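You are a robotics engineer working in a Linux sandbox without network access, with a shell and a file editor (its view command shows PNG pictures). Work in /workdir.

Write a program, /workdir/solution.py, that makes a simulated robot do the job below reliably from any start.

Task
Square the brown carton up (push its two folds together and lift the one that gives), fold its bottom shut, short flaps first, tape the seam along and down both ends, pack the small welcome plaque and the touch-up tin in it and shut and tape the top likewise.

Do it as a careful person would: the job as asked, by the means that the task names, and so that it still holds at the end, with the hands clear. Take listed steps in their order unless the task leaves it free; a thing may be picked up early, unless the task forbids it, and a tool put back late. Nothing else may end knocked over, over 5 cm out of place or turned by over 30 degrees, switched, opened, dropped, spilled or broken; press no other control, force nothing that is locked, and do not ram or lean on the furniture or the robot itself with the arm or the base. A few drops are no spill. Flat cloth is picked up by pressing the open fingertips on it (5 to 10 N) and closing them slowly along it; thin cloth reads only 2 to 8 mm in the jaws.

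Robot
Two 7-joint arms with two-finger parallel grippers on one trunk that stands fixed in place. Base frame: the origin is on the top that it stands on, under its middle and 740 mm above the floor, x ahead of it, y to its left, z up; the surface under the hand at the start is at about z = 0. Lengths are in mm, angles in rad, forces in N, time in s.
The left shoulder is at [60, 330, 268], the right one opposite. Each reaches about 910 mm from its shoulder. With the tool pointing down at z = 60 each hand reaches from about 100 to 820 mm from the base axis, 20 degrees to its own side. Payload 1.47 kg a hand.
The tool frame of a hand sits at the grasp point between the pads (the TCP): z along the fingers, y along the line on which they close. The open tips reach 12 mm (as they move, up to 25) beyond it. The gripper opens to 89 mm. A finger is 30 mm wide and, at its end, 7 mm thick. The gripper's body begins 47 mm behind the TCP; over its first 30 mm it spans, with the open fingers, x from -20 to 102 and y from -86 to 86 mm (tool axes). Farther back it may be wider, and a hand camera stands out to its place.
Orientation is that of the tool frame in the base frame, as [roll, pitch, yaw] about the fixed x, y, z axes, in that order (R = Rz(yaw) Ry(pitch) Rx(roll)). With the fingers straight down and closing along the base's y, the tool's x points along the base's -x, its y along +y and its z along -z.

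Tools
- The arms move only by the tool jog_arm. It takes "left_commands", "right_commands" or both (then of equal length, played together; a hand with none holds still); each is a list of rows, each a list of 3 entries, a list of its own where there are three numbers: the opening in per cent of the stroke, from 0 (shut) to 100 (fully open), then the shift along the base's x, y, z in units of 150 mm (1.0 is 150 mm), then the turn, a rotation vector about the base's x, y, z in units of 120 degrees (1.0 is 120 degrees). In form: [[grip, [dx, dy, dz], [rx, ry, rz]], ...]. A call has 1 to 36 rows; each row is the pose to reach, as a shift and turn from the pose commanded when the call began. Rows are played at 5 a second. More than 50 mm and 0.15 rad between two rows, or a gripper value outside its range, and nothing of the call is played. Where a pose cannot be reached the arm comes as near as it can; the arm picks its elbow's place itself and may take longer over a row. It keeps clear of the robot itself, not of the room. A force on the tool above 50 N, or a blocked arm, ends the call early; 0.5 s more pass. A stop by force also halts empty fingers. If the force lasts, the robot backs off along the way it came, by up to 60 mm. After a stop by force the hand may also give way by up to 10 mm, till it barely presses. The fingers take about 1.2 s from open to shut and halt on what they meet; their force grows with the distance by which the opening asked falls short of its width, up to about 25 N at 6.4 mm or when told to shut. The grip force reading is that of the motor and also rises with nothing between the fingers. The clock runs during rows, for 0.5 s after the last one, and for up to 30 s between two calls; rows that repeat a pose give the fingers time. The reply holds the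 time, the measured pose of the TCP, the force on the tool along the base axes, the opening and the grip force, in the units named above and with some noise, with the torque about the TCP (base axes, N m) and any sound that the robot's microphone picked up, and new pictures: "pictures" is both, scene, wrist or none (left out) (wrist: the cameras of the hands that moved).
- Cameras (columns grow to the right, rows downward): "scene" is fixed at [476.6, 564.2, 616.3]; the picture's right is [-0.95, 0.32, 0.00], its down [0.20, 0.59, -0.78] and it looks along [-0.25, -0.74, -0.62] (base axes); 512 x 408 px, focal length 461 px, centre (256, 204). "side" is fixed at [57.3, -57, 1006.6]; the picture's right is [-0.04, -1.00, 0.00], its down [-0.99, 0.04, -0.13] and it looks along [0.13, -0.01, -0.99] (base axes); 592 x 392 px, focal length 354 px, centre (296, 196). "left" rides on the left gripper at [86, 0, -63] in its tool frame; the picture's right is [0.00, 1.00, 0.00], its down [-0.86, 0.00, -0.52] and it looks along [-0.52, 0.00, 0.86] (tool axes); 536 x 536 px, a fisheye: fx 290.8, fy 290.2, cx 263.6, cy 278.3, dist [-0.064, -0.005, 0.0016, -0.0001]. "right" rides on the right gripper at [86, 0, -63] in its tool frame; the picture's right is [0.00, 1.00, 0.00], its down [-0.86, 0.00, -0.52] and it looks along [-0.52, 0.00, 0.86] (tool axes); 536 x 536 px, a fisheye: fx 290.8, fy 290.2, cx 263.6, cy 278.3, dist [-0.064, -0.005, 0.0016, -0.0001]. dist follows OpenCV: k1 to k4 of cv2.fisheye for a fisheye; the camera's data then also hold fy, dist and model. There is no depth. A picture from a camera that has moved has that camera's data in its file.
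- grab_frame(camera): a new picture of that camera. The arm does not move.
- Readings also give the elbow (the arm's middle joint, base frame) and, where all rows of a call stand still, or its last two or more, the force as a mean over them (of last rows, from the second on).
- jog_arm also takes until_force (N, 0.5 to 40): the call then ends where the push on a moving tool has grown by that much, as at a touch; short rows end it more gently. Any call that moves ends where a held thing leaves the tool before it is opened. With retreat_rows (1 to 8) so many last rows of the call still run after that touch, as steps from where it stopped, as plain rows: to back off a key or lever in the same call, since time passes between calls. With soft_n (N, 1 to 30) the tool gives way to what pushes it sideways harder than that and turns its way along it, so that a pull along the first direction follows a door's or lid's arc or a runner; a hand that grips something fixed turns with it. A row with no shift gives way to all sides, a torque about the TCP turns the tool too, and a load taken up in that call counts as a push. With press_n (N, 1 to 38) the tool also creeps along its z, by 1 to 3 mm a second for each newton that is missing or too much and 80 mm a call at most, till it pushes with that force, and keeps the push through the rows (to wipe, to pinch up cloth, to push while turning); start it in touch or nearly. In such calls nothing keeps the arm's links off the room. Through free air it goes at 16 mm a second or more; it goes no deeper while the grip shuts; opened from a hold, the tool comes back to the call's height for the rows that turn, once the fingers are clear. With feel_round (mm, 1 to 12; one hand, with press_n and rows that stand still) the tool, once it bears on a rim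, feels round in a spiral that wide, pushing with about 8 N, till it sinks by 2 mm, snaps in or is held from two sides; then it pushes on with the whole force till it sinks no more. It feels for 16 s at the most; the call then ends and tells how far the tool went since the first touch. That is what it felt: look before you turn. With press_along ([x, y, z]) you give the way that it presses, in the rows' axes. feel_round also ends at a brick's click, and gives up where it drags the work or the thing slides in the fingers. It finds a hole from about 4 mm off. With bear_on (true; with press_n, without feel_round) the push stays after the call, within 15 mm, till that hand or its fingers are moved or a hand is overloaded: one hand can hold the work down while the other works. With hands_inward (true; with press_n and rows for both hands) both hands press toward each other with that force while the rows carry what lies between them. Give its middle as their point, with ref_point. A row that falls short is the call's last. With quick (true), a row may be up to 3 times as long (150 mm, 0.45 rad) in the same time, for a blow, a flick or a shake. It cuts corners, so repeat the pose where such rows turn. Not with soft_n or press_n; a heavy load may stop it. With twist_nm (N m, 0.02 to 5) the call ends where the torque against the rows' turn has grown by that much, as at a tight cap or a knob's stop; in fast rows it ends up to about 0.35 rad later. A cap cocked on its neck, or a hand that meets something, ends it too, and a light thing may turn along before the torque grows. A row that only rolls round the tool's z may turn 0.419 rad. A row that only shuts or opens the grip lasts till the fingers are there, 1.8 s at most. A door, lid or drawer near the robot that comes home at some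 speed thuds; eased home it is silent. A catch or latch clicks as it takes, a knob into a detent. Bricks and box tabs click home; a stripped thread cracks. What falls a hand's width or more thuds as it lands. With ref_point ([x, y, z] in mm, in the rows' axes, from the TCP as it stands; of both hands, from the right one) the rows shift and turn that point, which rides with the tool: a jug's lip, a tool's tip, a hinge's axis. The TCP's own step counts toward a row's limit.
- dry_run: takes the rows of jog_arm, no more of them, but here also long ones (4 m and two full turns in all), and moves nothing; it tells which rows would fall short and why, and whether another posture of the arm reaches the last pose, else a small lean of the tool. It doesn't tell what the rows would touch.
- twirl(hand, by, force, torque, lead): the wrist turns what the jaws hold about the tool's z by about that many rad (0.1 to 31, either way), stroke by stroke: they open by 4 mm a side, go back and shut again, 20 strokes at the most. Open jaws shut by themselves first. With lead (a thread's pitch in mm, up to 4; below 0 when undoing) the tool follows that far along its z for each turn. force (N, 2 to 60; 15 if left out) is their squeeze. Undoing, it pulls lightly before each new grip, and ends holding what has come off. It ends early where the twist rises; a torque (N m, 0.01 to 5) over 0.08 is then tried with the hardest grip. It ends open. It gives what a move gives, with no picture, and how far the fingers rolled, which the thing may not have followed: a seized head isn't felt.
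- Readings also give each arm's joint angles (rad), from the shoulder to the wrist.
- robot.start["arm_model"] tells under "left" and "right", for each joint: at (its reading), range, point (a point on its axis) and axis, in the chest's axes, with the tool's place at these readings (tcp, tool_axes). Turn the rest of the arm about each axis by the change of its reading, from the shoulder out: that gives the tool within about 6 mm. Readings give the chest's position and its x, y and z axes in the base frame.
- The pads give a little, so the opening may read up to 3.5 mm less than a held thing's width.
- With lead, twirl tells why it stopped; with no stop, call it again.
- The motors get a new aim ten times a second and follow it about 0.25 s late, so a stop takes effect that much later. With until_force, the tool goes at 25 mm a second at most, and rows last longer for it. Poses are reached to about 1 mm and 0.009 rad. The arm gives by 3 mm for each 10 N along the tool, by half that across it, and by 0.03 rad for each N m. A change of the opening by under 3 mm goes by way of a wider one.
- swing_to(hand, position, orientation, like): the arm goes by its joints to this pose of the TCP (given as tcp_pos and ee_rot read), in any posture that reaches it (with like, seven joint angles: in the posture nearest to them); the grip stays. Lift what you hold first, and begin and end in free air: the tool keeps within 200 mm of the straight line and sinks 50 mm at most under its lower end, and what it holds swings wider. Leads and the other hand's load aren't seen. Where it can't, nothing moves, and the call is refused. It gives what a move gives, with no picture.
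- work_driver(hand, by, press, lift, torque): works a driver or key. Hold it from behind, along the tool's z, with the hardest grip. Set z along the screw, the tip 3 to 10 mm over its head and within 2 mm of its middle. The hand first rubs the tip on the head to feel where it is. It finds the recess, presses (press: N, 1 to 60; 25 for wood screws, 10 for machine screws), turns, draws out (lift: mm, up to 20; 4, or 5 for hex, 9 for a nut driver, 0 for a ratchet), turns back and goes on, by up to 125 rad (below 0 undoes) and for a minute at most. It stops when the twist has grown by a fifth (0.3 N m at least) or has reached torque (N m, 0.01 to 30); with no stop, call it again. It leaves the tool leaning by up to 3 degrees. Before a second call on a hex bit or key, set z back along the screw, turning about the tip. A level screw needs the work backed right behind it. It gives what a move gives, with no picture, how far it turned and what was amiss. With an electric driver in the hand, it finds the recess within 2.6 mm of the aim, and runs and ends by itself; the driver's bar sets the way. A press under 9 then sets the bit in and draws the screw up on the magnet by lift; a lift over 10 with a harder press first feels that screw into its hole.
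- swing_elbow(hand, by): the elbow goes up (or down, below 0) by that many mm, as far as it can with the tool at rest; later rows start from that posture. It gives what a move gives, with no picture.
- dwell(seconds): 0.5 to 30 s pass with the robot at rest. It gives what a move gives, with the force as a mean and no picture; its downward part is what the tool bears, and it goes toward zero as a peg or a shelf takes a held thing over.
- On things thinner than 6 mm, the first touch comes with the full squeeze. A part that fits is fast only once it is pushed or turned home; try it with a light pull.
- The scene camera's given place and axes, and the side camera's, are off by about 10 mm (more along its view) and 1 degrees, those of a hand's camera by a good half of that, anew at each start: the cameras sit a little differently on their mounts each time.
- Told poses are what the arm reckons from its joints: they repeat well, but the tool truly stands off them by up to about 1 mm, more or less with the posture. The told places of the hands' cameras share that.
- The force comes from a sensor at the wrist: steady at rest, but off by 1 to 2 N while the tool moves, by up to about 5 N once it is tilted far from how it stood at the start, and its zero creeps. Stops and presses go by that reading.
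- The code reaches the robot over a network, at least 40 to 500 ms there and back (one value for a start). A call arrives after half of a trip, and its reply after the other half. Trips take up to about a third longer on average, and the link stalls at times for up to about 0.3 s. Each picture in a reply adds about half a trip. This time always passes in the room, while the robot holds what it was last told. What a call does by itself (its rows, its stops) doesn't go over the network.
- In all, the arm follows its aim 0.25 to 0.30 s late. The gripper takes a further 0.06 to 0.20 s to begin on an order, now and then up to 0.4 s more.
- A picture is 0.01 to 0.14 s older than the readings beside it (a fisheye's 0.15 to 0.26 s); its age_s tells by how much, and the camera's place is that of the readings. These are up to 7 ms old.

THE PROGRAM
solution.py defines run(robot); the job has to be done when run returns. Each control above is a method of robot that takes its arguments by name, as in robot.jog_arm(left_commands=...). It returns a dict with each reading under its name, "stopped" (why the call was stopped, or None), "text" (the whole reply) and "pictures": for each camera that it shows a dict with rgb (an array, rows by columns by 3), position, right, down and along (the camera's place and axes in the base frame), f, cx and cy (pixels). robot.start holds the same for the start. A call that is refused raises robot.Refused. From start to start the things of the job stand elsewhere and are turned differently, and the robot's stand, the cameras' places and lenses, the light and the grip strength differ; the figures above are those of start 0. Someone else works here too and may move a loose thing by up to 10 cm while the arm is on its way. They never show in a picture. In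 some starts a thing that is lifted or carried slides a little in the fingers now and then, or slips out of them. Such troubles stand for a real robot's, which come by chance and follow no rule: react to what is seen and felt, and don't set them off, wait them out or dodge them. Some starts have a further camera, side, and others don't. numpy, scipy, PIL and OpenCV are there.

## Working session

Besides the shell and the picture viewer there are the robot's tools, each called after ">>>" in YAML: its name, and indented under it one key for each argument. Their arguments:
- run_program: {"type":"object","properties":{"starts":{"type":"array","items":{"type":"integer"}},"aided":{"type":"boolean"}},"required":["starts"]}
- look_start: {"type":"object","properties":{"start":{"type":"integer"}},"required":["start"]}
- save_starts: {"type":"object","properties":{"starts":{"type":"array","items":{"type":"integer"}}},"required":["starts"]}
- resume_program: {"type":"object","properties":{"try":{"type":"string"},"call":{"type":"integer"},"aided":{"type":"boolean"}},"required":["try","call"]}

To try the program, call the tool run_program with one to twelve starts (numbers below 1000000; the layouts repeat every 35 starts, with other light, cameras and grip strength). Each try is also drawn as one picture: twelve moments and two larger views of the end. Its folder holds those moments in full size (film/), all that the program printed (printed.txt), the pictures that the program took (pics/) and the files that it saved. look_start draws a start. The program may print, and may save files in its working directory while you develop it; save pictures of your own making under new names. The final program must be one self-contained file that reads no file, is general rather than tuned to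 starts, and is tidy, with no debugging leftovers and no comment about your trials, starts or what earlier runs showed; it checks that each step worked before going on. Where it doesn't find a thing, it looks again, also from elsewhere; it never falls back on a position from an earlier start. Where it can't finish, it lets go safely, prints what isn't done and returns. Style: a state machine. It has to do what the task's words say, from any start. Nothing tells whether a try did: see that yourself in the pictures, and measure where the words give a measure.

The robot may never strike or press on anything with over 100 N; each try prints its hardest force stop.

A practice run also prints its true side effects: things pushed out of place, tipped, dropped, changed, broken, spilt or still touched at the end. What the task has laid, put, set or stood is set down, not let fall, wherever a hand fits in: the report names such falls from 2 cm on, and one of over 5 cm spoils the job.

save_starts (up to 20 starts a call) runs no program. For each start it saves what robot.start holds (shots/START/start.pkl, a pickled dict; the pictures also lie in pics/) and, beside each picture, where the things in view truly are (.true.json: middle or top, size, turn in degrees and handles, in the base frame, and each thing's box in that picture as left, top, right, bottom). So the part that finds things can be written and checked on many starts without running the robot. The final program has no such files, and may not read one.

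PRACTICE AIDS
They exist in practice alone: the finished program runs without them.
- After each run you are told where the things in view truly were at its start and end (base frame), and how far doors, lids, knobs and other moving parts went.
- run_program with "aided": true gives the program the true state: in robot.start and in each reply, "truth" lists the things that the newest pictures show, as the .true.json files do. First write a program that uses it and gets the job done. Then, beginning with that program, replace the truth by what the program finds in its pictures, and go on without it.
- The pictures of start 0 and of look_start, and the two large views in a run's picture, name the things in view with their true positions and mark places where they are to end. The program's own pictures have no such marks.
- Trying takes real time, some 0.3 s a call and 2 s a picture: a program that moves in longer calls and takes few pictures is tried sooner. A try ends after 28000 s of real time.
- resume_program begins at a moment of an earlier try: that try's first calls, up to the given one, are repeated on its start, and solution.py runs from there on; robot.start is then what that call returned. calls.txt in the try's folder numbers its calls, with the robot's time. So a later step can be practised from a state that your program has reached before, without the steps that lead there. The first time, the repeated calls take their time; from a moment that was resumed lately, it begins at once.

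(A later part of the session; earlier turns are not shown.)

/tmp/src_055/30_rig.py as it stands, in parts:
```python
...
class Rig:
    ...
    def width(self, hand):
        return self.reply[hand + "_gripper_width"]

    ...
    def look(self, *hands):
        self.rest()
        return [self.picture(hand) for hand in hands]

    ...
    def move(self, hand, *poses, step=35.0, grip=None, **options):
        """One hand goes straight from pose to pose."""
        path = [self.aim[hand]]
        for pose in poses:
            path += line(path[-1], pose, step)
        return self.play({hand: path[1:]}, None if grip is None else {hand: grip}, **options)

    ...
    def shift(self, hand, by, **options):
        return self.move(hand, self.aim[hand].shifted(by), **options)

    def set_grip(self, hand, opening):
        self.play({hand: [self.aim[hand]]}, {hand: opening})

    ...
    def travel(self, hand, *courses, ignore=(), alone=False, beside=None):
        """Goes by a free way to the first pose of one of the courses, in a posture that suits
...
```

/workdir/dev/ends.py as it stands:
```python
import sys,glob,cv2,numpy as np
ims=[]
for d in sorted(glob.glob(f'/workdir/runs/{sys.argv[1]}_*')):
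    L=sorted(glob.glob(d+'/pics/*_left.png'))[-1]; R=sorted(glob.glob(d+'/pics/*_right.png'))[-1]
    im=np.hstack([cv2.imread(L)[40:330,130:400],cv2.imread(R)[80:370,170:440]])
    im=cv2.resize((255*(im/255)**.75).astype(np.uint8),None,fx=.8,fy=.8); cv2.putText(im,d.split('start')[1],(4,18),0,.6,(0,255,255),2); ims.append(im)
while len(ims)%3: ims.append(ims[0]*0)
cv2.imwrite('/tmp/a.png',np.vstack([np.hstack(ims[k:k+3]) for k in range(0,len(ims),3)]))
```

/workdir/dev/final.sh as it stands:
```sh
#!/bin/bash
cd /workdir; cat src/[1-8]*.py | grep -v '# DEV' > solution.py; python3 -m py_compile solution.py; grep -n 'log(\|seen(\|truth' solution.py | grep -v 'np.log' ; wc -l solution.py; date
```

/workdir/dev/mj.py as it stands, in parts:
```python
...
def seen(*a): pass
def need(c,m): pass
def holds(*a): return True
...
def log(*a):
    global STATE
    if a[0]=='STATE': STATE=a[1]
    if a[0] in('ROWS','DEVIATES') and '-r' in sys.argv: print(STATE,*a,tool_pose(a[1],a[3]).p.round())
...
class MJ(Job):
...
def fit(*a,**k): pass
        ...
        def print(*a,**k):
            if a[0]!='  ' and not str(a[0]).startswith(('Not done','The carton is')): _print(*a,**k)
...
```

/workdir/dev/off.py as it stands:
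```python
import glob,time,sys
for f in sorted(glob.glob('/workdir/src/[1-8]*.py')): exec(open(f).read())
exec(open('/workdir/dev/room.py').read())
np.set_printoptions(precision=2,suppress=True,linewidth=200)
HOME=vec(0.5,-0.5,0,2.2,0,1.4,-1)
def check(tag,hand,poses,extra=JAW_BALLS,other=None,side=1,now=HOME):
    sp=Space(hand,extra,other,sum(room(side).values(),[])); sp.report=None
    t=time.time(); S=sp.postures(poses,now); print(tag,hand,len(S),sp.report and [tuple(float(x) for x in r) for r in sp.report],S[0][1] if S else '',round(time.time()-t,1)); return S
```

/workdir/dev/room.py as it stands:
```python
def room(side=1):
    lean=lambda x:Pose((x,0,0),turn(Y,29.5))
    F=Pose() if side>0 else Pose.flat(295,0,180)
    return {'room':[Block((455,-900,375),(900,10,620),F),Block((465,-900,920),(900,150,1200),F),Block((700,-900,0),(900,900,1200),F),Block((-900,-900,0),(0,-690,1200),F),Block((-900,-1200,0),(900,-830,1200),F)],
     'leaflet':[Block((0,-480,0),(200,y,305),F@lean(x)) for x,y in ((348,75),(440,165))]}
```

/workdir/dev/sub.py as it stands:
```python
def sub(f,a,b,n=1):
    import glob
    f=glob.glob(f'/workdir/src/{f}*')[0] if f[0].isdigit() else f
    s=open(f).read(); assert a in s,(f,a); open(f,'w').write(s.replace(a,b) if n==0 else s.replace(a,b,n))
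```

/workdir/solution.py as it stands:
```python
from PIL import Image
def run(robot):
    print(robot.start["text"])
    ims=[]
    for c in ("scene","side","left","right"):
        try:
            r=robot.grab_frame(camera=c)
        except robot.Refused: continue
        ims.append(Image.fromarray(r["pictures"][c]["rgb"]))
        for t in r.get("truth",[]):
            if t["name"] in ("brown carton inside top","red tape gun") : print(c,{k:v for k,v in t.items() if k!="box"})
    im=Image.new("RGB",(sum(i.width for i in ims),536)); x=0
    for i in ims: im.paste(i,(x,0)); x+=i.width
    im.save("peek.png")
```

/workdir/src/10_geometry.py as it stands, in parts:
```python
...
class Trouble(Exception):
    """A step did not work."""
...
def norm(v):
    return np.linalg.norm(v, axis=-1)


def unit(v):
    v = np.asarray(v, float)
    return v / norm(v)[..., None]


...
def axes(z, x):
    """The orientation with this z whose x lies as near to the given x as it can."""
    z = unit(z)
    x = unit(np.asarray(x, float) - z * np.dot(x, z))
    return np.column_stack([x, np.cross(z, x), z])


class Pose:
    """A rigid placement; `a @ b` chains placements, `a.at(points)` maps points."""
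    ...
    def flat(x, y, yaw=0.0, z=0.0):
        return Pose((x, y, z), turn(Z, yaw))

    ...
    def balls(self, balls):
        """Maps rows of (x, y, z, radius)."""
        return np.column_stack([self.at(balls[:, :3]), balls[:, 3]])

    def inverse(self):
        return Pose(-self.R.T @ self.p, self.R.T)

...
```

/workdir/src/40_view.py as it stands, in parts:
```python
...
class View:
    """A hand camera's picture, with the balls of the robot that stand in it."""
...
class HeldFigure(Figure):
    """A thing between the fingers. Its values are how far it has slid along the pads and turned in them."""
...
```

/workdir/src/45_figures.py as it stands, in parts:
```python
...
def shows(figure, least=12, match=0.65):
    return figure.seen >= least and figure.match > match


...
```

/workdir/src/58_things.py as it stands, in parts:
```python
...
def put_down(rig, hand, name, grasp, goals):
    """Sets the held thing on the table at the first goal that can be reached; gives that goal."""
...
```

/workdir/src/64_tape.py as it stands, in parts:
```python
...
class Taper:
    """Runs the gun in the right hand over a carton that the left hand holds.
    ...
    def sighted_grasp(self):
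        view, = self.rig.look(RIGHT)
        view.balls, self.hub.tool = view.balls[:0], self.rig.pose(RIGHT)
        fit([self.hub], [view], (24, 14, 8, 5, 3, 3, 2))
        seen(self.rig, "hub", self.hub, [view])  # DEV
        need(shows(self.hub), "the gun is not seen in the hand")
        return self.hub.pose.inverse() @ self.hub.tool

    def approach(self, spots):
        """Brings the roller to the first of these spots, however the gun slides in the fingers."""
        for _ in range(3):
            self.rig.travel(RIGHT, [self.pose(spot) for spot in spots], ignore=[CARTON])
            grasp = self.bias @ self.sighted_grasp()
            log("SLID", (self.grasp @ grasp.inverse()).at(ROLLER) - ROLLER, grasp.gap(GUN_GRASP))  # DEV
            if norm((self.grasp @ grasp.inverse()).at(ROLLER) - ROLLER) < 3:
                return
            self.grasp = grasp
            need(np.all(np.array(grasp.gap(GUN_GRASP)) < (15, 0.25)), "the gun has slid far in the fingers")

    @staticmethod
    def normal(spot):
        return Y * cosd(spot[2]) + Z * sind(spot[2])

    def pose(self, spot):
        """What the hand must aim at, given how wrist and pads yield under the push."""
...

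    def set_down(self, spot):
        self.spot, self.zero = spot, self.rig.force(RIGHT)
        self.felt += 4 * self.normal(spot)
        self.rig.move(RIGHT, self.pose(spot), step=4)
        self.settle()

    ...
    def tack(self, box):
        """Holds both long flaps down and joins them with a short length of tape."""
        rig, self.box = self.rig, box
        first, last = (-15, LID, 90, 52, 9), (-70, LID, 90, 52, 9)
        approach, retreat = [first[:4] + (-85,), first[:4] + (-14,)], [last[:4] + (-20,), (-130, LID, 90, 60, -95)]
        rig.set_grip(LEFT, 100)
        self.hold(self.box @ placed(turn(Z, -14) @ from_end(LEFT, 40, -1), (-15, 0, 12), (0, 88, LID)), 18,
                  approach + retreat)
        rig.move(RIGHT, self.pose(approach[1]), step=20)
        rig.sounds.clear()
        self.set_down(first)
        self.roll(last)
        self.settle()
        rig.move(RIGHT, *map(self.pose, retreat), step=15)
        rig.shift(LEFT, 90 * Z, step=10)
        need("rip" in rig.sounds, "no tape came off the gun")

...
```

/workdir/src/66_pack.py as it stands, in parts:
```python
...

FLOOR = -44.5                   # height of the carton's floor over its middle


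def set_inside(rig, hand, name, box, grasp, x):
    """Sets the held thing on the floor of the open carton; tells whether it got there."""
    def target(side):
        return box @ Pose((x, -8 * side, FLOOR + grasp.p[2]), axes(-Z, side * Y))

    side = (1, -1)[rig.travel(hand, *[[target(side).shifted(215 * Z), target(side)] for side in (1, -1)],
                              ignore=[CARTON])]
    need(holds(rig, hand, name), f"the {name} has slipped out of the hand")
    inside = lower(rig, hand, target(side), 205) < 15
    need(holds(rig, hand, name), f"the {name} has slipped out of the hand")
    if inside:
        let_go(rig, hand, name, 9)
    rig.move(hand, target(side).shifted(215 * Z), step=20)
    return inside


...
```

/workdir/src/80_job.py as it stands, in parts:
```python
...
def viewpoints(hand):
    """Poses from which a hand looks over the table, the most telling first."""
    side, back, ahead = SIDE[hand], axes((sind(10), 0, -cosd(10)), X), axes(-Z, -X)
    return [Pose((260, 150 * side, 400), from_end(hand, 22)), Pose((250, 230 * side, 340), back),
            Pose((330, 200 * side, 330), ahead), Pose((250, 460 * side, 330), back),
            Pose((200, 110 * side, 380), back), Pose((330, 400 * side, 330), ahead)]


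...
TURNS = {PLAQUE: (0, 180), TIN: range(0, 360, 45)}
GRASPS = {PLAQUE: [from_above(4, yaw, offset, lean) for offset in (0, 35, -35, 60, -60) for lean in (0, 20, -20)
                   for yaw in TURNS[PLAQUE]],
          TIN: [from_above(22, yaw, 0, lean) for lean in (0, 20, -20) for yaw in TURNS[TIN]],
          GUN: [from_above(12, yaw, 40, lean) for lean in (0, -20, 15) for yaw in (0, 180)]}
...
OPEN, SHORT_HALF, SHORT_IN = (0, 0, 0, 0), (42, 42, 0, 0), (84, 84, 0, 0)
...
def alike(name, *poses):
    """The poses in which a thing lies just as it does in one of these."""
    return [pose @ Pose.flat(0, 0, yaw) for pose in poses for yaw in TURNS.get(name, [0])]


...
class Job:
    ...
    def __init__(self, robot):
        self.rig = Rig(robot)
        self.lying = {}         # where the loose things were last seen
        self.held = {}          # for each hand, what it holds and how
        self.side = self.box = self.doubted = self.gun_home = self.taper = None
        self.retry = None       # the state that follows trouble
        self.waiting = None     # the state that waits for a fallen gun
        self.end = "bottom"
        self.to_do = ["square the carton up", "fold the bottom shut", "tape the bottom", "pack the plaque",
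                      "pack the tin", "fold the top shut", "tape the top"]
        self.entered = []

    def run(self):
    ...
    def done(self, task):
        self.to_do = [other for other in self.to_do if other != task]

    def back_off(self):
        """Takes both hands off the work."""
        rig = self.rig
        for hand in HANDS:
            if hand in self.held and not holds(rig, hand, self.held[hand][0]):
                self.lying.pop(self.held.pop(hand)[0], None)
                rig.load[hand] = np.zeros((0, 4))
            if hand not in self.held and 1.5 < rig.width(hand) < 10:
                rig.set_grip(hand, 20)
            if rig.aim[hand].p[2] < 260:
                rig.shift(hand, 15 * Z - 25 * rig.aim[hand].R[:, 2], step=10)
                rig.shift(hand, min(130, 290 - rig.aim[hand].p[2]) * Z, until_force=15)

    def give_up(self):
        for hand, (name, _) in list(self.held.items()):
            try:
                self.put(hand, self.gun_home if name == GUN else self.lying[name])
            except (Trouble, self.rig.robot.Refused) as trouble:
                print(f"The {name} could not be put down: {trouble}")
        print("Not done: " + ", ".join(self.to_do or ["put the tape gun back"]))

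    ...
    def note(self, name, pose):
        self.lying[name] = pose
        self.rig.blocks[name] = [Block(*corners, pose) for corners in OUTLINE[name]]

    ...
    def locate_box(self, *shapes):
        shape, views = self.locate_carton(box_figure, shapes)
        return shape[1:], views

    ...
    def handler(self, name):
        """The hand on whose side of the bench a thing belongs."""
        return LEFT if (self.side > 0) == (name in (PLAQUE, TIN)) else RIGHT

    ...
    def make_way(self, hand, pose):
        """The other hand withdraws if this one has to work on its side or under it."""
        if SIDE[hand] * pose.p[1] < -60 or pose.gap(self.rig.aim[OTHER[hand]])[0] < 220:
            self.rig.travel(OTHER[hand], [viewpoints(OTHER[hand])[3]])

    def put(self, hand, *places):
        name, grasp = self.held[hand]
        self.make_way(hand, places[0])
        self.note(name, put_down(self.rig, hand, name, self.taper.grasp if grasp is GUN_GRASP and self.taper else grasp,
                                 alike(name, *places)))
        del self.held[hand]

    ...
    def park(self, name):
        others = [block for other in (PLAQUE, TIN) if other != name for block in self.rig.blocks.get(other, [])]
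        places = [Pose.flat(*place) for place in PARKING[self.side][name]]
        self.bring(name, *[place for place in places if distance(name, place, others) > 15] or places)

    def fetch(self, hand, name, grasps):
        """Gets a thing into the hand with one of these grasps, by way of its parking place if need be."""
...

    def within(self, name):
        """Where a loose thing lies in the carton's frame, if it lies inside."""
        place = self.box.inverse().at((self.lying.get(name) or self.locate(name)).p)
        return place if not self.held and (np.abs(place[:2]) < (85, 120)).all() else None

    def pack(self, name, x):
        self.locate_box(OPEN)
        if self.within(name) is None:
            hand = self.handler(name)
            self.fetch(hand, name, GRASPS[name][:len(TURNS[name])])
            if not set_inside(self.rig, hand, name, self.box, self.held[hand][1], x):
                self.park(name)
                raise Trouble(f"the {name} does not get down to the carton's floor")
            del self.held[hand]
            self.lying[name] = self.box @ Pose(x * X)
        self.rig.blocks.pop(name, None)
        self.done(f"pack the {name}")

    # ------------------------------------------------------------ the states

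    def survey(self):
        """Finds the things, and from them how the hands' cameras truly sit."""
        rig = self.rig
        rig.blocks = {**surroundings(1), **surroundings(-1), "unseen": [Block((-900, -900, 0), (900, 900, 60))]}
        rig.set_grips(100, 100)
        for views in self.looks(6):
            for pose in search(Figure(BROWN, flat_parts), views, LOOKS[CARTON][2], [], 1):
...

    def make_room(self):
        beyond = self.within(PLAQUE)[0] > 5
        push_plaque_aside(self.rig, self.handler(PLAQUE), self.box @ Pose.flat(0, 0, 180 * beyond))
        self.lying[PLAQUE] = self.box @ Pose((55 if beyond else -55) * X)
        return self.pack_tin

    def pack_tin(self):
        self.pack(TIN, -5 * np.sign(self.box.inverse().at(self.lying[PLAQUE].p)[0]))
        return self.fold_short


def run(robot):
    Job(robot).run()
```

View /workdir/runs/069_start1100/peek.png

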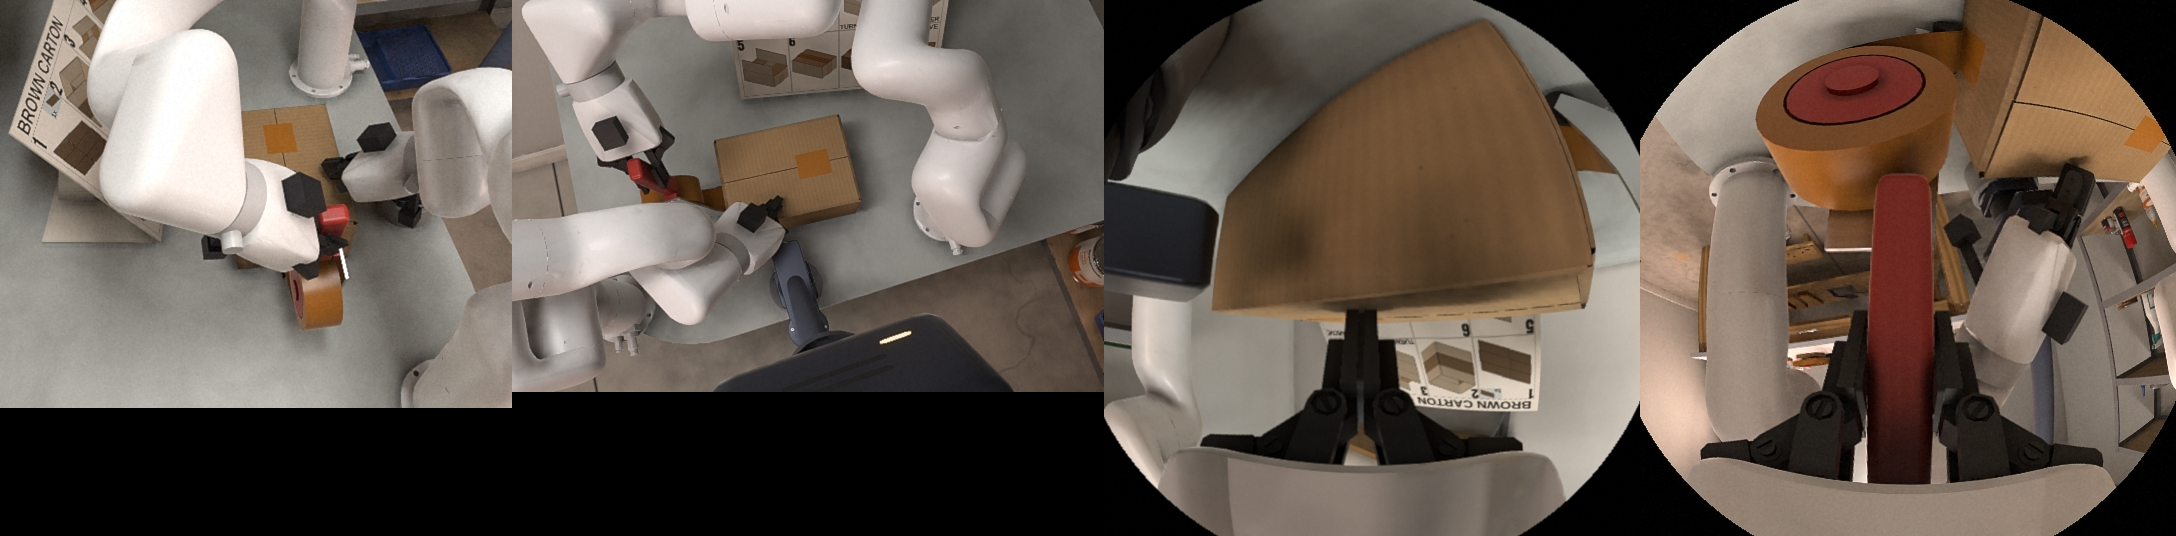

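```bash
cd /workdir && dev/final.sh && python dev/ends.py 068; cat dev/mj.py dev/mock.py
```

```text
1854 solution.py
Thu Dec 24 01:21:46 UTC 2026
exec(open('/workdir/dev/mock.py').read())
import pickle
def seen(*a): pass
def need(c,m): pass
def holds(*a): return True
def tape_share(*a): return 1
def log(*a):
    global STATE
    if a[0]=='STATE': STATE=a[1]
    if a[0] in('ROWS','DEVIATES') and '-r' in sys.argv: print(STATE,*a,tool_pose(a[1],a[3]).p.round())
Taper.settle=lambda s:setattr(s,'felt',np.zeros(3))
Taper.sighted_grasp=lambda s:GUN_GRASP
Rig.bear=lambda *a,**k:True
Rig.picture=lambda s,c:None
TR=pickle.load(open('/workdir/dev/truth.pkl','rb'))
def layout(s):
    T=TR[s]; o={}
    c=T.get('brown carton'); i=T.get('brown carton inside')
    o[CARTON]=Pose.flat(*c['centre'][:2],c['yaw']+90) if c else Pose.flat(*i['top'][:2],i['yaw']+90)@Pose((45,0,0))
    turned=cosd(o[CARTON].yaw)<0
    for n,k,d in ((PLAQUE,'small welcome plaque',(280,180,60)),(TIN,'touch-up tin',(110,170,0)),(GUN,'red tape gun',(265,470,190) if turned else (60,-570,0))):
        t=T.get(k); o[n]=Pose.flat(*(t['handles'][0] if 'handles' in t else t['centre'])[:2],t['yaw']) if t else Pose.flat(*d)
    for (n,k),v in pickle.load(open('/workdir/dev/seen.pkl','rb')).items():
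        if n==s: o[k]=Pose.flat(*v)
    if s==16: o[GUN]=Pose.flat(234,544,186)
    if s==27: o[GUN]=Pose.flat(215,535,200)
    return o
class MJ(Job):
    def __init__(s,n,noise=0):
        st=pickle.load(open(f'/workdir/shots/{n%35}/start.pkl','rb')); s.rng=np.random.default_rng(n); s.noise=noise
        m=Mock(st['left_joint angles'],st['right_joint angles']); Job.__init__(s,m); m.rig=s.rig; s.true=layout(n%35); s.ATTEMPTS=1; s.rig.random=s.rng
    def jit(s): return Pose.flat(*s.rng.uniform(-1,1,3)*(1,1,.3)*s.noise)
    def spot(s,name,views):
        P=(s.lying.get(name) or s.true[name])@(s.jit() if name==CARTON else Pose()); s.note(name,P); return Figure(BROWN,flat_parts,P)
    def still_there(s,*a): return True
    def locate_carton(s,figure_at,shapes):
        for views in s.looks(): break
        f=figure_at(s.box@s.jit(),shapes[0])
        if len(f.values)==4: f.values[1]-=25*s.side; f.values[3]=90-18*s.side
        s.box=f.pose.shifted(s.box.p[2]*Z); s.rig.blocks[CARTON]=[Block(*bounds(f.build(*f.values[3:])),f.pose)]; return f.values[3:],views
def search(*a): return []
def fit(*a,**k): pass
if os.path.exists('/workdir/dev/mj2.py') if (os:=__import__('os')) else 0: exec(open('/workdir/dev/mj2.py').read())
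if __name__=='__main__':
    LOUD='-v' in sys.argv
    if '-w' not in sys.argv:
        _print=print
        def print(*a,**k):
            if a[0]!='  ' and not str(a[0]).startswith(('Not done','The carton is')): _print(*a,**k)
    for n in [int(a) for a in sys.argv[2:] if a[0]!='-']:
        t=time.time(); j=MJ(n,float(sys.argv[1])); j.run(); print('start',n,'ended in',STATE,j.end,'calls',j.rig.robot.n,'swings',j.rig.robot.sw,'carried',j.rig.robot.hi if '-r' in sys.argv else max(j.rig.robot.hi+[0]),'cpu %.0f'%(time.time()-t),flush=True)
exec(open('/workdir/dev/off.py').read())
def log(*a): print(*a)
class Mock:
    """kinematic stand-in for the robot: reports reach, joint room and arm-arm / room clearance"""
    class Refused(Exception): pass
    def __init__(s,qL=(0.222,0.339,0.459,1.562,-0.154,1.281,-2.44),qR=(1.23,-0.92,-0.674,2.244,-0.522,1.679,-2.424),quiet=True):
        s.q={'left':vec(*qL),'right':vec(*qR)}; s.w={h:88.8 for h in HANDS}; s.t=0; s.n=0; s.rig=None; s.quiet=quiet; s.start=s.reply()
    def reply(s):
        r={'stopped':None,'text':'','clock':s.t,'pictures':{}}
        for h in HANDS:
            P=tool_pose(h,s.q[h]); r.update({h+'_tcp_pos':P.p,h+'_ee_rot':Rotation.from_matrix(P.R).as_euler('xyz'),h+'_joint angles':s.q[h],h+'_gripper_width':s.w[h],h+'_force':(0,0,0)})
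        return r
    def jog_arm(s,**kw):
        s.n+=1; hs=[h for h in HANDS if h+'_commands' in kw]; P0={h:tool_pose(h,s.q[h]) for h in hs}; worst={h:[9,999,999,True] for h in hs}
        for k in range(len(kw[hs[0]+'_commands'])):
            s.t+=.2
            for h in hs:
                g,d,r=kw[h+'_commands'][k]; s.w[h]=g*.888
                q,ok=reach(h,Pose(P0[h].p+150*vec(*d),Rotation.from_rotvec(np.radians(120)*vec(*r)).as_matrix()@P0[h].R),s.q[h],12); s.q[h]=q[0]; worst[h][3]&=ok[0]
            for h in hs:
                w=worst[h]; w[0]=min(w[0],joint_room(s.q[h])); sp=s.rig.space(h,['carton','box','low',PLAQUE,TIN,GUN],True); w[1]=min(w[1],sp.clearance(s.q[h])[0])
                c,r,_=arm_balls(h,s.q[h],s.rig.tool_balls(h)); w[2]=min(w[2],ball_gaps(c,r,*arm_balls(OTHER[h],s.q[OTHER[h]],s.rig.tool_balls(OTHER[h]))[:2])[0])
        s.t+=1
        for h,w in worst.items():
            if not s.quiet or w[0]<.15 or w[1]<10 or w[2]<15 or not w[3]:
                import traceback; fr=[f for f in traceback.extract_stack() if f.name not in('play','move','move_both','shift','jog_arm','set_grip','<module>')]
                print('  ',s.n,'/'.join(f'{f.name}:{f.lineno}' for f in fr[-2:]),h,tool_pose(h,s.q[h]).p.round(),'room %.2f clear %.0f arms %.0f'%tuple(w[:3]),'' if w[3] else 'UNREACHED')
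        return s.reply()
    def swing_to(s,hand,like,**kw): s.n+=1; s.t+=2.5; s.q[hand]=vec(*like); s.sw=getattr(s,'sw',0)+1; s.hi=getattr(s,'hi',[])+[round(kw['position'][2])]*(len(s.rig.load[hand])>0); return s.reply()
    def dwell(s,seconds): s.t+=seconds; return s.reply()
def mock_rig(**kw):
    m=Mock(**kw); rig=Rig(m); m.rig=rig; rig.blocks=room(); rig.picture=lambda c:None; return rig
_post=Space.postures
def _p(s,poses,now,seeds=40,beside=None):
    s.report=None; r=_post(s,poses,now,seeds,beside)
    if not r and LOUD:
        print("   no posture",s.hand,s.report and [tuple(map(float,r)) for r in s.report])
        for k,p in enumerate(poses):
            s.report=None; _post(s,[p],now,60); a=s.report; o=s.other; s.other=None; s.report=None; _post(s,[p],now,60); print('     ',k,p.p.round(),a and tuple(map(float,a[0][:2])),'alone',s.report and tuple(map(float,s.report[0][:2]))); s.other=o
    return r
Space.postures=_p; LOUD=True
```

View /tmp/a.png

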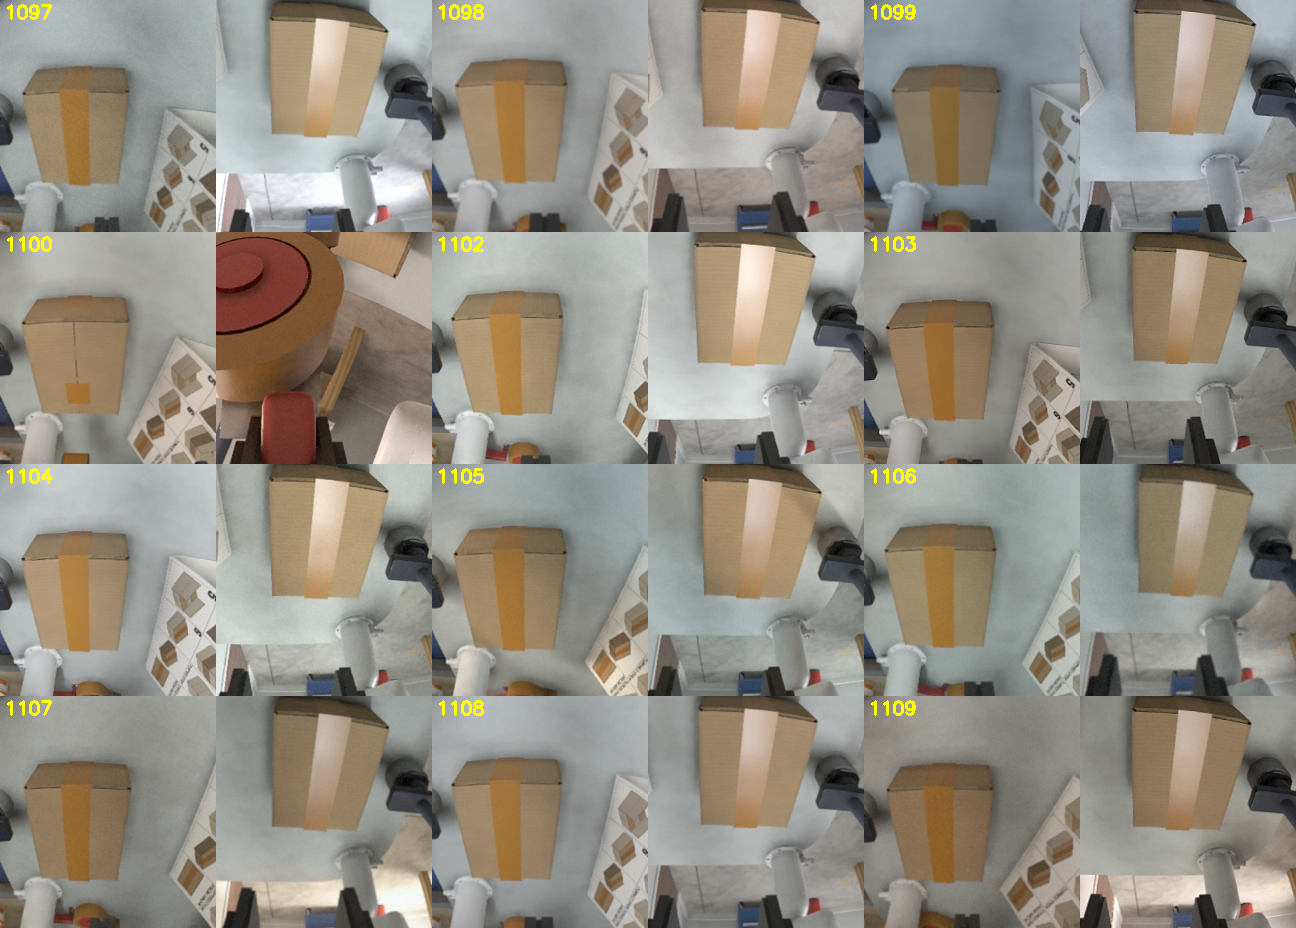

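```bash
cd /workdir && cat dev/sub.py dev/off.py; cat src/10_geometry.py | head -60; ls runs/069_start1100/pics; cat runs/069_start1100/pics/*right.json | head -40
```

```text
def sub(f,a,b,n=1):
    import glob
    f=glob.glob(f'/workdir/src/{f}*')[0] if f[0].isdigit() else f
    s=open(f).read(); assert a in s,(f,a); open(f,'w').write(s.replace(a,b) if n==0 else s.replace(a,b,n))
import glob,time,sys
for f in sorted(glob.glob('/workdir/src/[1-8]*.py')): exec(open(f).read())
exec(open('/workdir/dev/room.py').read())
np.set_printoptions(precision=2,suppress=True,linewidth=200)
HOME=vec(0.5,-0.5,0,2.2,0,1.4,-1)
def check(tag,hand,poses,extra=JAW_BALLS,other=None,side=1,now=HOME):
    sp=Space(hand,extra,other,sum(room(side).values(),[])); sp.report=None
    t=time.time(); S=sp.postures(poses,now); print(tag,hand,len(S),sp.report and [tuple(float(x) for x in r) for r in sp.report],S[0][1] if S else '',round(time.time()-t,1)); return S
import contextlib
import functools
import itertools
import re

import cv2
import numpy as np
from scipy import ndimage, optimize
from scipy.spatial.transform import Rotation

X, Y, Z = np.eye(3)
HANDS = LEFT, RIGHT = "left", "right"
SIDE = {LEFT: 1, RIGHT: -1}
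OTHER = {LEFT: RIGHT, RIGHT: LEFT}


class Trouble(Exception):
    """A step did not work."""


class NoWay(Trouble):
    """An arm cannot get somewhere."""


def need(condition, complaint):
    if not condition:
        raise Trouble(complaint)


# ---------------------------------------------------------------- geometry

def vec(*values):
    return np.array(values, float)


def norm(v):
    return np.linalg.norm(v, axis=-1)


def unit(v):
    v = np.asarray(v, float)
    return v / norm(v)[..., None]


def sind(degrees):
    return np.sin(np.radians(degrees))


def cosd(degrees):
    return np.cos(np.radians(degrees))


def wrap(degrees, period=360):
    return (degrees + period / 2) % period - period / 2


def turn(axis, degrees):
    return Rotation.from_rotvec(unit(axis) * np.radians(degrees)).as_matrix()


491_scene.json
491_scene.png
492_side.json
492_side.png
493_left.json
493_left.png
494_right.json
494_right.png
{"position": [320.9, 161.8, 236.1], "right": [-0.0412, -0.9826, 0.1813], "down": [-0.2858, 0.1854, 0.9402], "along": [-0.9574, -0.0131, -0.2885], "f": 290.8, "cx": 263.6, "cy": 278.3, "fy": 290.2, "dist": [-0.064, -0.005, 0.0016, -0.0001], "model": "fisheye", "age_s": 0.167}
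```

```bash
cd /workdir && export OMP_NUM_THREADS=1 && cat > dev/t_slid.py <<'EOF'
exec(open('/workdir/dev/off.py').read())
import json
from PIL import Image
def load(f):
    p=json.load(open(f+'.json')); p['rgb']=np.array(Image.open(f+'.png').convert('RGB')); return View(p,np.zeros(6),np.zeros((0,4)))
for f in sys.argv[1:]:
    v=load(f); C=Pose((86,0,-63),np.column_stack([Y,unit((-.856,0,-.517)),unit((-.517,0,.856))]))
    hub=HeldFigure(RED,hub_parts,GUN_GRASP); hub.tool=v.pose@C.inverse()
    for slide in range(-20,100,20):
        hub.values[:]=np.append(slide*GUN_GRASP.R[0,::2],0)
        fit([hub],[v],(24,14,8,5,3,3,2)); g=hub.pose.inverse()@hub.tool
        print(slide,hub.values,round(hub.match,2),hub.seen,g.p,g.gap(GUN_GRASP))
EOF
python dev/t_slid.py runs/069_start1100/pics/494_right runs/068_start1100/pics/487_right
```

```text
-20 [-29.56 -29.14  25.45] 0.15 206 [74.48  0.   15.42] (np.float64(41.51353111283475), np.float64(0.444220076180564))
0 [33.3  29.6  -1.23] 1.0 66 [-8.17  0.   25.11] (np.float64(44.5573519281343), np.float64(0.021476258105001884))
20 [33.12 31.03 -0.92] 1.0 66 [-9.16  0.   26.42] (np.float64(45.387172004321755), np.float64(0.016034363675330773))
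40 [32.96 32.28 -0.62] 1.0 66 [-10.01   0.    27.6 ] (np.float64(46.135713728207215), np.float64(0.010765129016658933))
60 [32.81 33.22 -0.36] 1.0 66 [-10.63   0.    28.55] (np.float64(46.69027418128866), np.float64(0.006341100201161354))
80 [32.61 34.64  0.  ] 1.0 66 [-11.57   0.    29.94] (np.float64(47.57872592597746), np.float64(3.6831847068156964e-05))
-20 [ 6.41 -4.95 -1.38] 1.0 91 [35.59 -0.   22.91] (np.float64(8.096015877002941), np.float64(0.024065854915376408))
0 [ 6.23 -4.39 -1.19] 1.0 90 [35.25 -0.   23.41] (np.float64(7.621988216557708), np.float64(0.020745646756814052))
20 [ 6.   -3.8  -0.99] 1.0 90 [34.93 -0.   23.98] (np.float64(7.1032483093230985), np.float64(0.01722678377300099))
40 [ 5.7  -2.96 -0.7 ] 1.0 90 [34.47 -0.   24.76] (np.float64(6.423606637674733), np.float64(0.012206453952675072))
60 [21.24 32.05 -6.26] 0.57 69 [-2.42 -0.01 32.48] (np.float64(38.44409994996378), np.float64(0.10919891772933318))
80 [18.08 47.33 -3.74] 0.53 64 [-12.36  -0.01  46.1 ] (np.float64(50.661745442929956), np.float64(0.06524464839528703))
```

```bash
cd /workdir && export OMP_NUM_THREADS=1 && cat > /tmp/e.py <<'EOF'
exec(open('dev/sub.py').read())
sub('64','''        fit([self.hub], [view], (24, 14, 8, 5, 3, 3, 2))
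        seen(self.rig, "hub", self.hub, [view])  # DEV
        need(shows(self.hub), "the gun is not seen in the hand")
        return self.hub.pose.inverse() @ self.hub.tool

    def approach(self, spots):
        """Brings the roller to the first of these spots, however the gun slides in the fingers."""
        for _ in range(3):
            self.rig.travel(RIGHT, [self.pose(spot) for spot in spots], ignore=[CARTON])
            grasp = self.bias @ self.sighted_grasp()
            log("SLID", (self.grasp @ grasp.inverse()).at(ROLLER) - ROLLER, grasp.gap(GUN_GRASP))  # DEV
            if norm((self.grasp @ grasp.inverse()).at(ROLLER) - ROLLER) < 3:
                return
            self.grasp = grasp
            need(np.all(np.array(grasp.gap(GUN_GRASP)) < (15, 0.25)), "the gun has slid far in the fingers")
''','''        for values in self.hub.values + np.outer((0, 50), np.append(GUN_GRASP.R[0, ::2], 0)):
            self.hub.values = values
            fit([self.hub], [view], (24, 14, 8, 5, 3, 3, 2))
            seen(self.rig, "hub", self.hub, [view])  # DEV
            if shows(self.hub):
                return self.hub.pose.inverse() @ self.hub.tool
        raise Trouble("the gun is not seen in the hand")

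    def has_slid(self):
        """Looks whether the gun has slid in the fingers, and allows for it."""
        grasp = self.bias @ self.sighted_grasp()
        log("SLID", (self.grasp @ grasp.inverse()).at(ROLLER) - ROLLER, grasp.gap(GUN_GRASP))  # DEV
        if norm((self.grasp @ grasp.inverse()).at(ROLLER) - ROLLER) < 3:
            return False
        self.grasp, self.rig.load[RIGHT] = grasp, grasp.inverse().balls(HULL[GUN])
        need(np.all(np.array(grasp.gap(GUN_GRASP)) < (15, 0.25)), "the gun has slid far in the fingers")
        return True

    def approach(self, spots):
        """Brings the roller to the first of these spots."""
        for _ in range(3):
            self.rig.travel(RIGHT, [self.pose(spot) for spot in spots], ignore=[CARTON])
            if not self.has_slid():
                return

    def leave(self, spots):
        self.spot = None
        self.rig.move(RIGHT, *map(self.pose, spots), step=15)
        self.rig.shift(LEFT, 90 * Z, step=10)

    def back_off(self):
        """Takes the gun off the carton and lifts it higher than that, however it now sits in the fingers."""
        if self.spot:
            self.rig.shift(RIGHT, 15 * Z + 25 * self.box.R @ self.normal(self.spot), step=10)
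            self.spot = None
        with contextlib.suppress(Trouble):
            self.has_slid()
        if self.box:
            roller = (self.box.inverse() @ self.rig.aim[RIGHT] @ self.grasp.inverse()).at(ROLLER)
            self.rig.shift(RIGHT, np.clip(LID + 70 - roller[2], 1, 130) * Z, step=15)
''')
sub('64','''    def set_down(self, spot):
        self.spot, self.zero''','''    def set_down(self, spot):
        self.has_slid()
        self.spot, self.zero''')
sub('64','''        rig.move(RIGHT, *map(self.pose, retreat), step=15)
        rig.shift(LEFT, 90 * Z, step=10)
''','''        self.leave(retreat)
''',0)
sub('80','''        for hand in HANDS:
            if hand in self.held and not holds(rig, hand, self.held[hand][0]):
                self.lying.pop(self.held.pop(hand)[0], None)
                rig.load[hand] = np.zeros((0, 4))
            if hand not in self.held and 1.5 < rig.width(hand) < 10:
                rig.set_grip(hand, 20)
            if rig.aim[hand].p[2] < 260:
''','''        for hand in (RIGHT, LEFT):
            if hand in self.held and not holds(rig, hand, self.held[hand][0]):
                self.lying.pop(self.held.pop(hand)[0], None)
                rig.load[hand] = np.zeros((0, 4))
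            if hand not in self.held and 1.5 < rig.width(hand) < 10:
                rig.set_grip(hand, 20)
            if self.taping(hand):
                self.taper.back_off()
            elif rig.aim[hand].p[2] < 260:
''')
sub('80','''    def give_up(self):''','''    def taping(self, hand):
        return hand in self.held and self.held[hand][1] is GUN_GRASP and self.taper

    def give_up(self):''')
sub('80','''        """The other hand withdraws if this one has to work on its side or under it."""
        if SIDE[hand] * pose.p[1] < -60 or pose.gap(self.rig.aim[OTHER[hand]])[0] < 220:
            self.rig.travel(OTHER[hand], [viewpoints(OTHER[hand])[3]])
''','''        """The other hand withdraws if this one is, or has to work, on its side or close to it."""
        other = OTHER[hand]
        if any(SIDE[hand] * one.p[1] < -60 or one.gap(self.rig.aim[other])[0] < 220 for one in (pose, self.rig.aim[hand])):
            with contextlib.suppress(NoWay):
                self.rig.travel(other, [viewpoints(other)[3]])
''')
sub('80','''        self.note(name, put_down(self.rig, hand, name, self.taper.grasp if grasp is GUN_GRASP and self.taper else grasp,
                                 alike(name, *places)))
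''','''        self.note(name, put_down(self.rig, hand, name, self.taper.grasp if self.taping(hand) else grasp, alike(name, *places)))
''')
sub('66','''def set_inside(''','''FLOOR_GRID = np.stack(np.meshgrid(range(-76, 77, CELL), range(-112, 113, CELL), [FLOOR + 15]), -1)[:, :, 0]
FOOTPRINT = {PLAQUE: 9000, TIN: 2000}


def floor_cover(rig, hand, box):
    """Looks into the open carton; tells for each place of the floor's grid whether something lies on it."""
    poses = [box @ Pose((FLOOR + 235) * Z, axes(-Z, side * Y)) for side in (1, -1)]
    rig.travel(hand, *[[pose] for pose in sorted(poses, key=lambda pose: pose.gap(rig.aim[hand])[1])])
    view, = rig.look(hand)
    brown = view.tint(BROWN, view.pixels(box.at(FLOOR_GRID)))
    np.save(f"floor_{rig.robot.n:03d}.npy", brown)  # DEV
    return ndimage.binary_opening(brown < np.percentile(brown, 70) - 0.7, iterations=2)


def set_inside(''')
sub('66','''FLOOR = -44.5                   # height of the carton's floor over its middle


FLOOR_GRID''','''FLOOR = -44.5                   # height of the carton's floor over its middle
FLOOR_GRID''')
s=open('src/80_job.py').read()
a=s.index('    def within(self, name):'); b=s.index('    # ------------------------------------------------------------ the states')
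s=s[:a]+'''    def within(self, name):
        """Looks into the open carton; gives the places of its floor that the thing covers, or None."""
        cover = floor_cover(self.rig, self.handler(name), self.box) & ~self.occupied
        log("COVER", name, cover.sum() * CELL ** 2, FLOOR_GRID[cover].mean(0))  # DEV
        return cover if cover.sum() * CELL ** 2 > 0.4 * FOOTPRINT[name] else None

    def pack(self, name, x):
        """Sets a thing into the carton, unless it has already slipped in."""
        self.locate_box(OPEN)
        if name in self.lying or self.within(name) is None:
            hand = self.handler(name)
            self.fetch(hand, name, GRASPS[name][:len(TURNS[name])])
            if not set_inside(self.rig, hand, name, self.box, self.held[hand][1], x):
                self.park(name)
                raise Trouble(f"the {name} does not get down to the carton's floor")
            del self.held[hand], self.lying[name]
            need(self.within(name) is not None, f"the {name} is not seen in the carton")
        self.done(f"pack the {name}")

'''+s[b:]
a=s.index('    def make_room(self):'); b=s.index('def run(robot)')
s=s[:a]+'''    def make_room(self):
        cover = self.within(PLAQUE)
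        if cover is None:
            return self.pack_plaque
        x = FLOOR_GRID[cover][:, 0].mean()
        if abs(x) < 42:
            push_plaque_aside(self.rig, self.handler(PLAQUE), self.box @ Pose.flat(0, 0, 180 * (x > 5)))
            return self.make_room
        self.occupied = ndimage.binary_dilation(cover, iterations=3)
        return self.pack_tin

    def pack_tin(self):
        self.pack(TIN, -5 * np.sign(FLOOR_GRID[self.occupied][:, 0].mean()))
        return self.fold_short


'''+s[b:]
s=s.replace('''        self.side = self.box =''','''        self.occupied = np.zeros(FLOOR_GRID.shape[:2], bool)        # the plaque's share of the carton's floor
        self.side = self.box =''')
open('src/80_job.py','w').write(s)
EOF
python /tmp/e.py
cat > dev/mj2.py <<'EOF'
_push=push_plaque_aside
def push_plaque_aside(rig,*a): rig.pushed=True; _push(rig,*a)
class _V:
    def __init__(s,rig): s.rig=rig
    def pixels(s,p): return p
    def tint(s,c,p):
        x,y=FLOOR_GRID[...,0],FLOOR_GRID[...,1]; pushed=getattr(s.rig,'pushed',0)
        return -1.0*(((abs(x+55*pushed)<26)&(abs(y)<95))|((STATE=='pack_tin')&(np.hypot(x-5,y)<27)))
Rig.picture=lambda s,c:_V(s)
np.save=lambda *a:None
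_need=need
INJ=int(os.environ.get('INJ',0))
if INJ:
    def settle(s):
        s.felt=np.zeros(3); s.rig.ns=getattr(s.rig,'ns',0)+1
        if s.rig.ns in (INJ,INJ*2+(10 if INJ<3 else 8)): s.rig.job.ATTEMPTS=3; raise Trouble('injected at %s'%(s.spot,))
    Taper.settle=settle
    _i=MJ.__init__
    def init(s,*a): _i(s,*a); s.rig.job=s
    MJ.__init__=init
EOF
(for i in 1 3 5 7 9; do echo INJ $i; INJ=$i python dev/mj.py 2 30 27; done > /tmp/m1.txt 2>&1 &  for i in 2 4 6 8 10; do echo INJ $i; INJ=$i python dev/mj.py 2 30 16; done > /tmp/m2.txt 2>&1; wait); cat /tmp/m1.txt /tmp/m2.txt
```

```text
INJ 1
stand_bottom_up (bottom): the right arm finds no way to [ 218. -195.   93.]
start 30 ended in stand_bottom_up bottom calls 66 swings 27 carried 148 cpu 22
tack (bottom): injected at (-15, 52.5, 90, 52, 9)
tack (top): injected at (-15, 52.5, 90, 52, 9)
start 27 ended in inspect_tape top calls 539 swings 274 carried 543 cpu 60
INJ 3
stand_bottom_up (bottom): the right arm finds no way to [ 218. -195.   93.]
start 30 ended in stand_bottom_up bottom calls 66 swings 27 carried 148 cpu 21
tape (bottom): injected at (124, 0.5, 0, 99, 6.5)
tape_again (bottom): the right arm finds no way to [295. 220. 131.]
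tape (bottom): the right arm finds no way to [ 203. -131.  445.]
tape (bottom): the right arm finds no way to [ 202. -132.  445.]
The tape gun could not be put down: the right arm finds no way to [181. 523. 131.]
start 27 ended in tape bottom calls 247 swings 125 carried 517 cpu 59
INJ 5
stand_bottom_up (bottom): the right arm finds no way to [ 218. -195.   93.]
start 30 ended in stand_bottom_up bottom calls 66 swings 27 carried 148 cpu 22
tape (bottom): injected at (104, 52.5, 90, 89, 8)
tape (bottom): the right arm finds no way to [ 204. -131.  445.]
tape (bottom): the right arm finds no way to [ 205. -132.  445.]
start 27 ended in tape_again bottom calls 262 swings 135 carried 517 cpu 39
INJ 7
stand_bottom_up (bottom): the right arm finds no way to [ 218. -195.   93.]
start 30 ended in stand_bottom_up bottom calls 66 swings 27 carried 148 cpu 21
tape (bottom): injected at (-30, 52.5, 90, 62, 10)
tape (bottom): the right arm finds no way to [ 208. -136.  445.]
tape (bottom): the right arm finds no way to [ 211. -136.  445.]
start 27 ended in tape_again bottom calls 272 swings 143 carried 517 cpu 27
INJ 9
stand_bottom_up (bottom): the right arm finds no way to [ 218. -195.   93.]
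start 30 ended in stand_bottom_up bottom calls 66 swings 27 carried 148 cpu 16
tape (bottom): injected at (-124, 42, 180, 42, 6.5)
tape (bottom): the right arm finds no way to [ 205. -137.  445.]
tape (bottom): the right arm finds no way to [ 207. -137.  445.]
start 27 ended in tape_again bottom calls 266 swings 135 carried 517 cpu 19
INJ 2
stand_bottom_up (bottom): the right arm finds no way to [ 218. -195.   93.]
start 30 ended in stand_bottom_up bottom calls 66 swings 27 carried 148 cpu 21
tack (bottom): injected at (-70, 52.5, 90, 52, 9)
tack (top): injected at (-70, 52.5, 90, 52, 9)
start 16 ended in inspect_tape top calls 544 swings 277 carried 543 cpu 57
INJ 4
stand_bottom_up (bottom): the right arm finds no way to [ 218. -195.   93.]
start 30 ended in stand_bottom_up bottom calls 66 swings 27 carried 148 cpu 20
tape (bottom): injected at (124, 15, 0, 99, 6.5)
tape_again (bottom): the right arm finds no way to [295. 220. 131.]
tape (bottom): the right arm finds no way to [ 203. -132.  445.]
tape (bottom): the right arm finds no way to [ 204. -133.  445.]
The tape gun could not be put down: the right arm finds no way to [198. 540. 131.]
start 16 ended in tape bottom calls 250 swings 127 carried 531 cpu 71
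INJ 6
stand_bottom_up (bottom): the right arm finds no way to [ 218. -195.   93.]
start 30 ended in stand_bottom_up bottom calls 66 swings 27 carried 148 cpu 21
tape (bottom): injected at (50, 52.5, 90, 76, 10)
tape (bottom): the right arm finds no way to [ 206. -135.  445.]
tape (bottom): the right arm finds no way to [ 205. -132.  445.]
start 16 ended in tape_again bottom calls 263 swings 135 carried 531 cpu 40
INJ 8
stand_bottom_up (bottom): the right arm finds no way to [ 218. -195.   93.]
start 30 ended in stand_bottom_up bottom calls 66 swings 27 carried 148 cpu 20
tape (bottom): injected at (-100, 52.5, 90, 52, 9)
tape (bottom): the right arm finds no way to [ 205. -134.  445.]
tape (bottom): the right arm finds no way to [ 205. -134.  445.]
start 16 ended in tape_again bottom calls 272 swings 142 carried 531 cpu 25
INJ 10
stand_bottom_up (bottom): the right arm finds no way to [ 218. -195.   93.]
start 30 ended in stand_bottom_up bottom calls 66 swings 27 carried 148 cpu 16
tape (bottom): injected at (-124, 15, 180, 42, 6.5)
tape (bottom): the right arm finds no way to [ 205. -134.  445.]
tape (bottom): the right arm finds no way to [ 205. -134.  445.]
start 16 ended in tape_again bottom calls 274 swings 142 carried 531 cpu 20
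```

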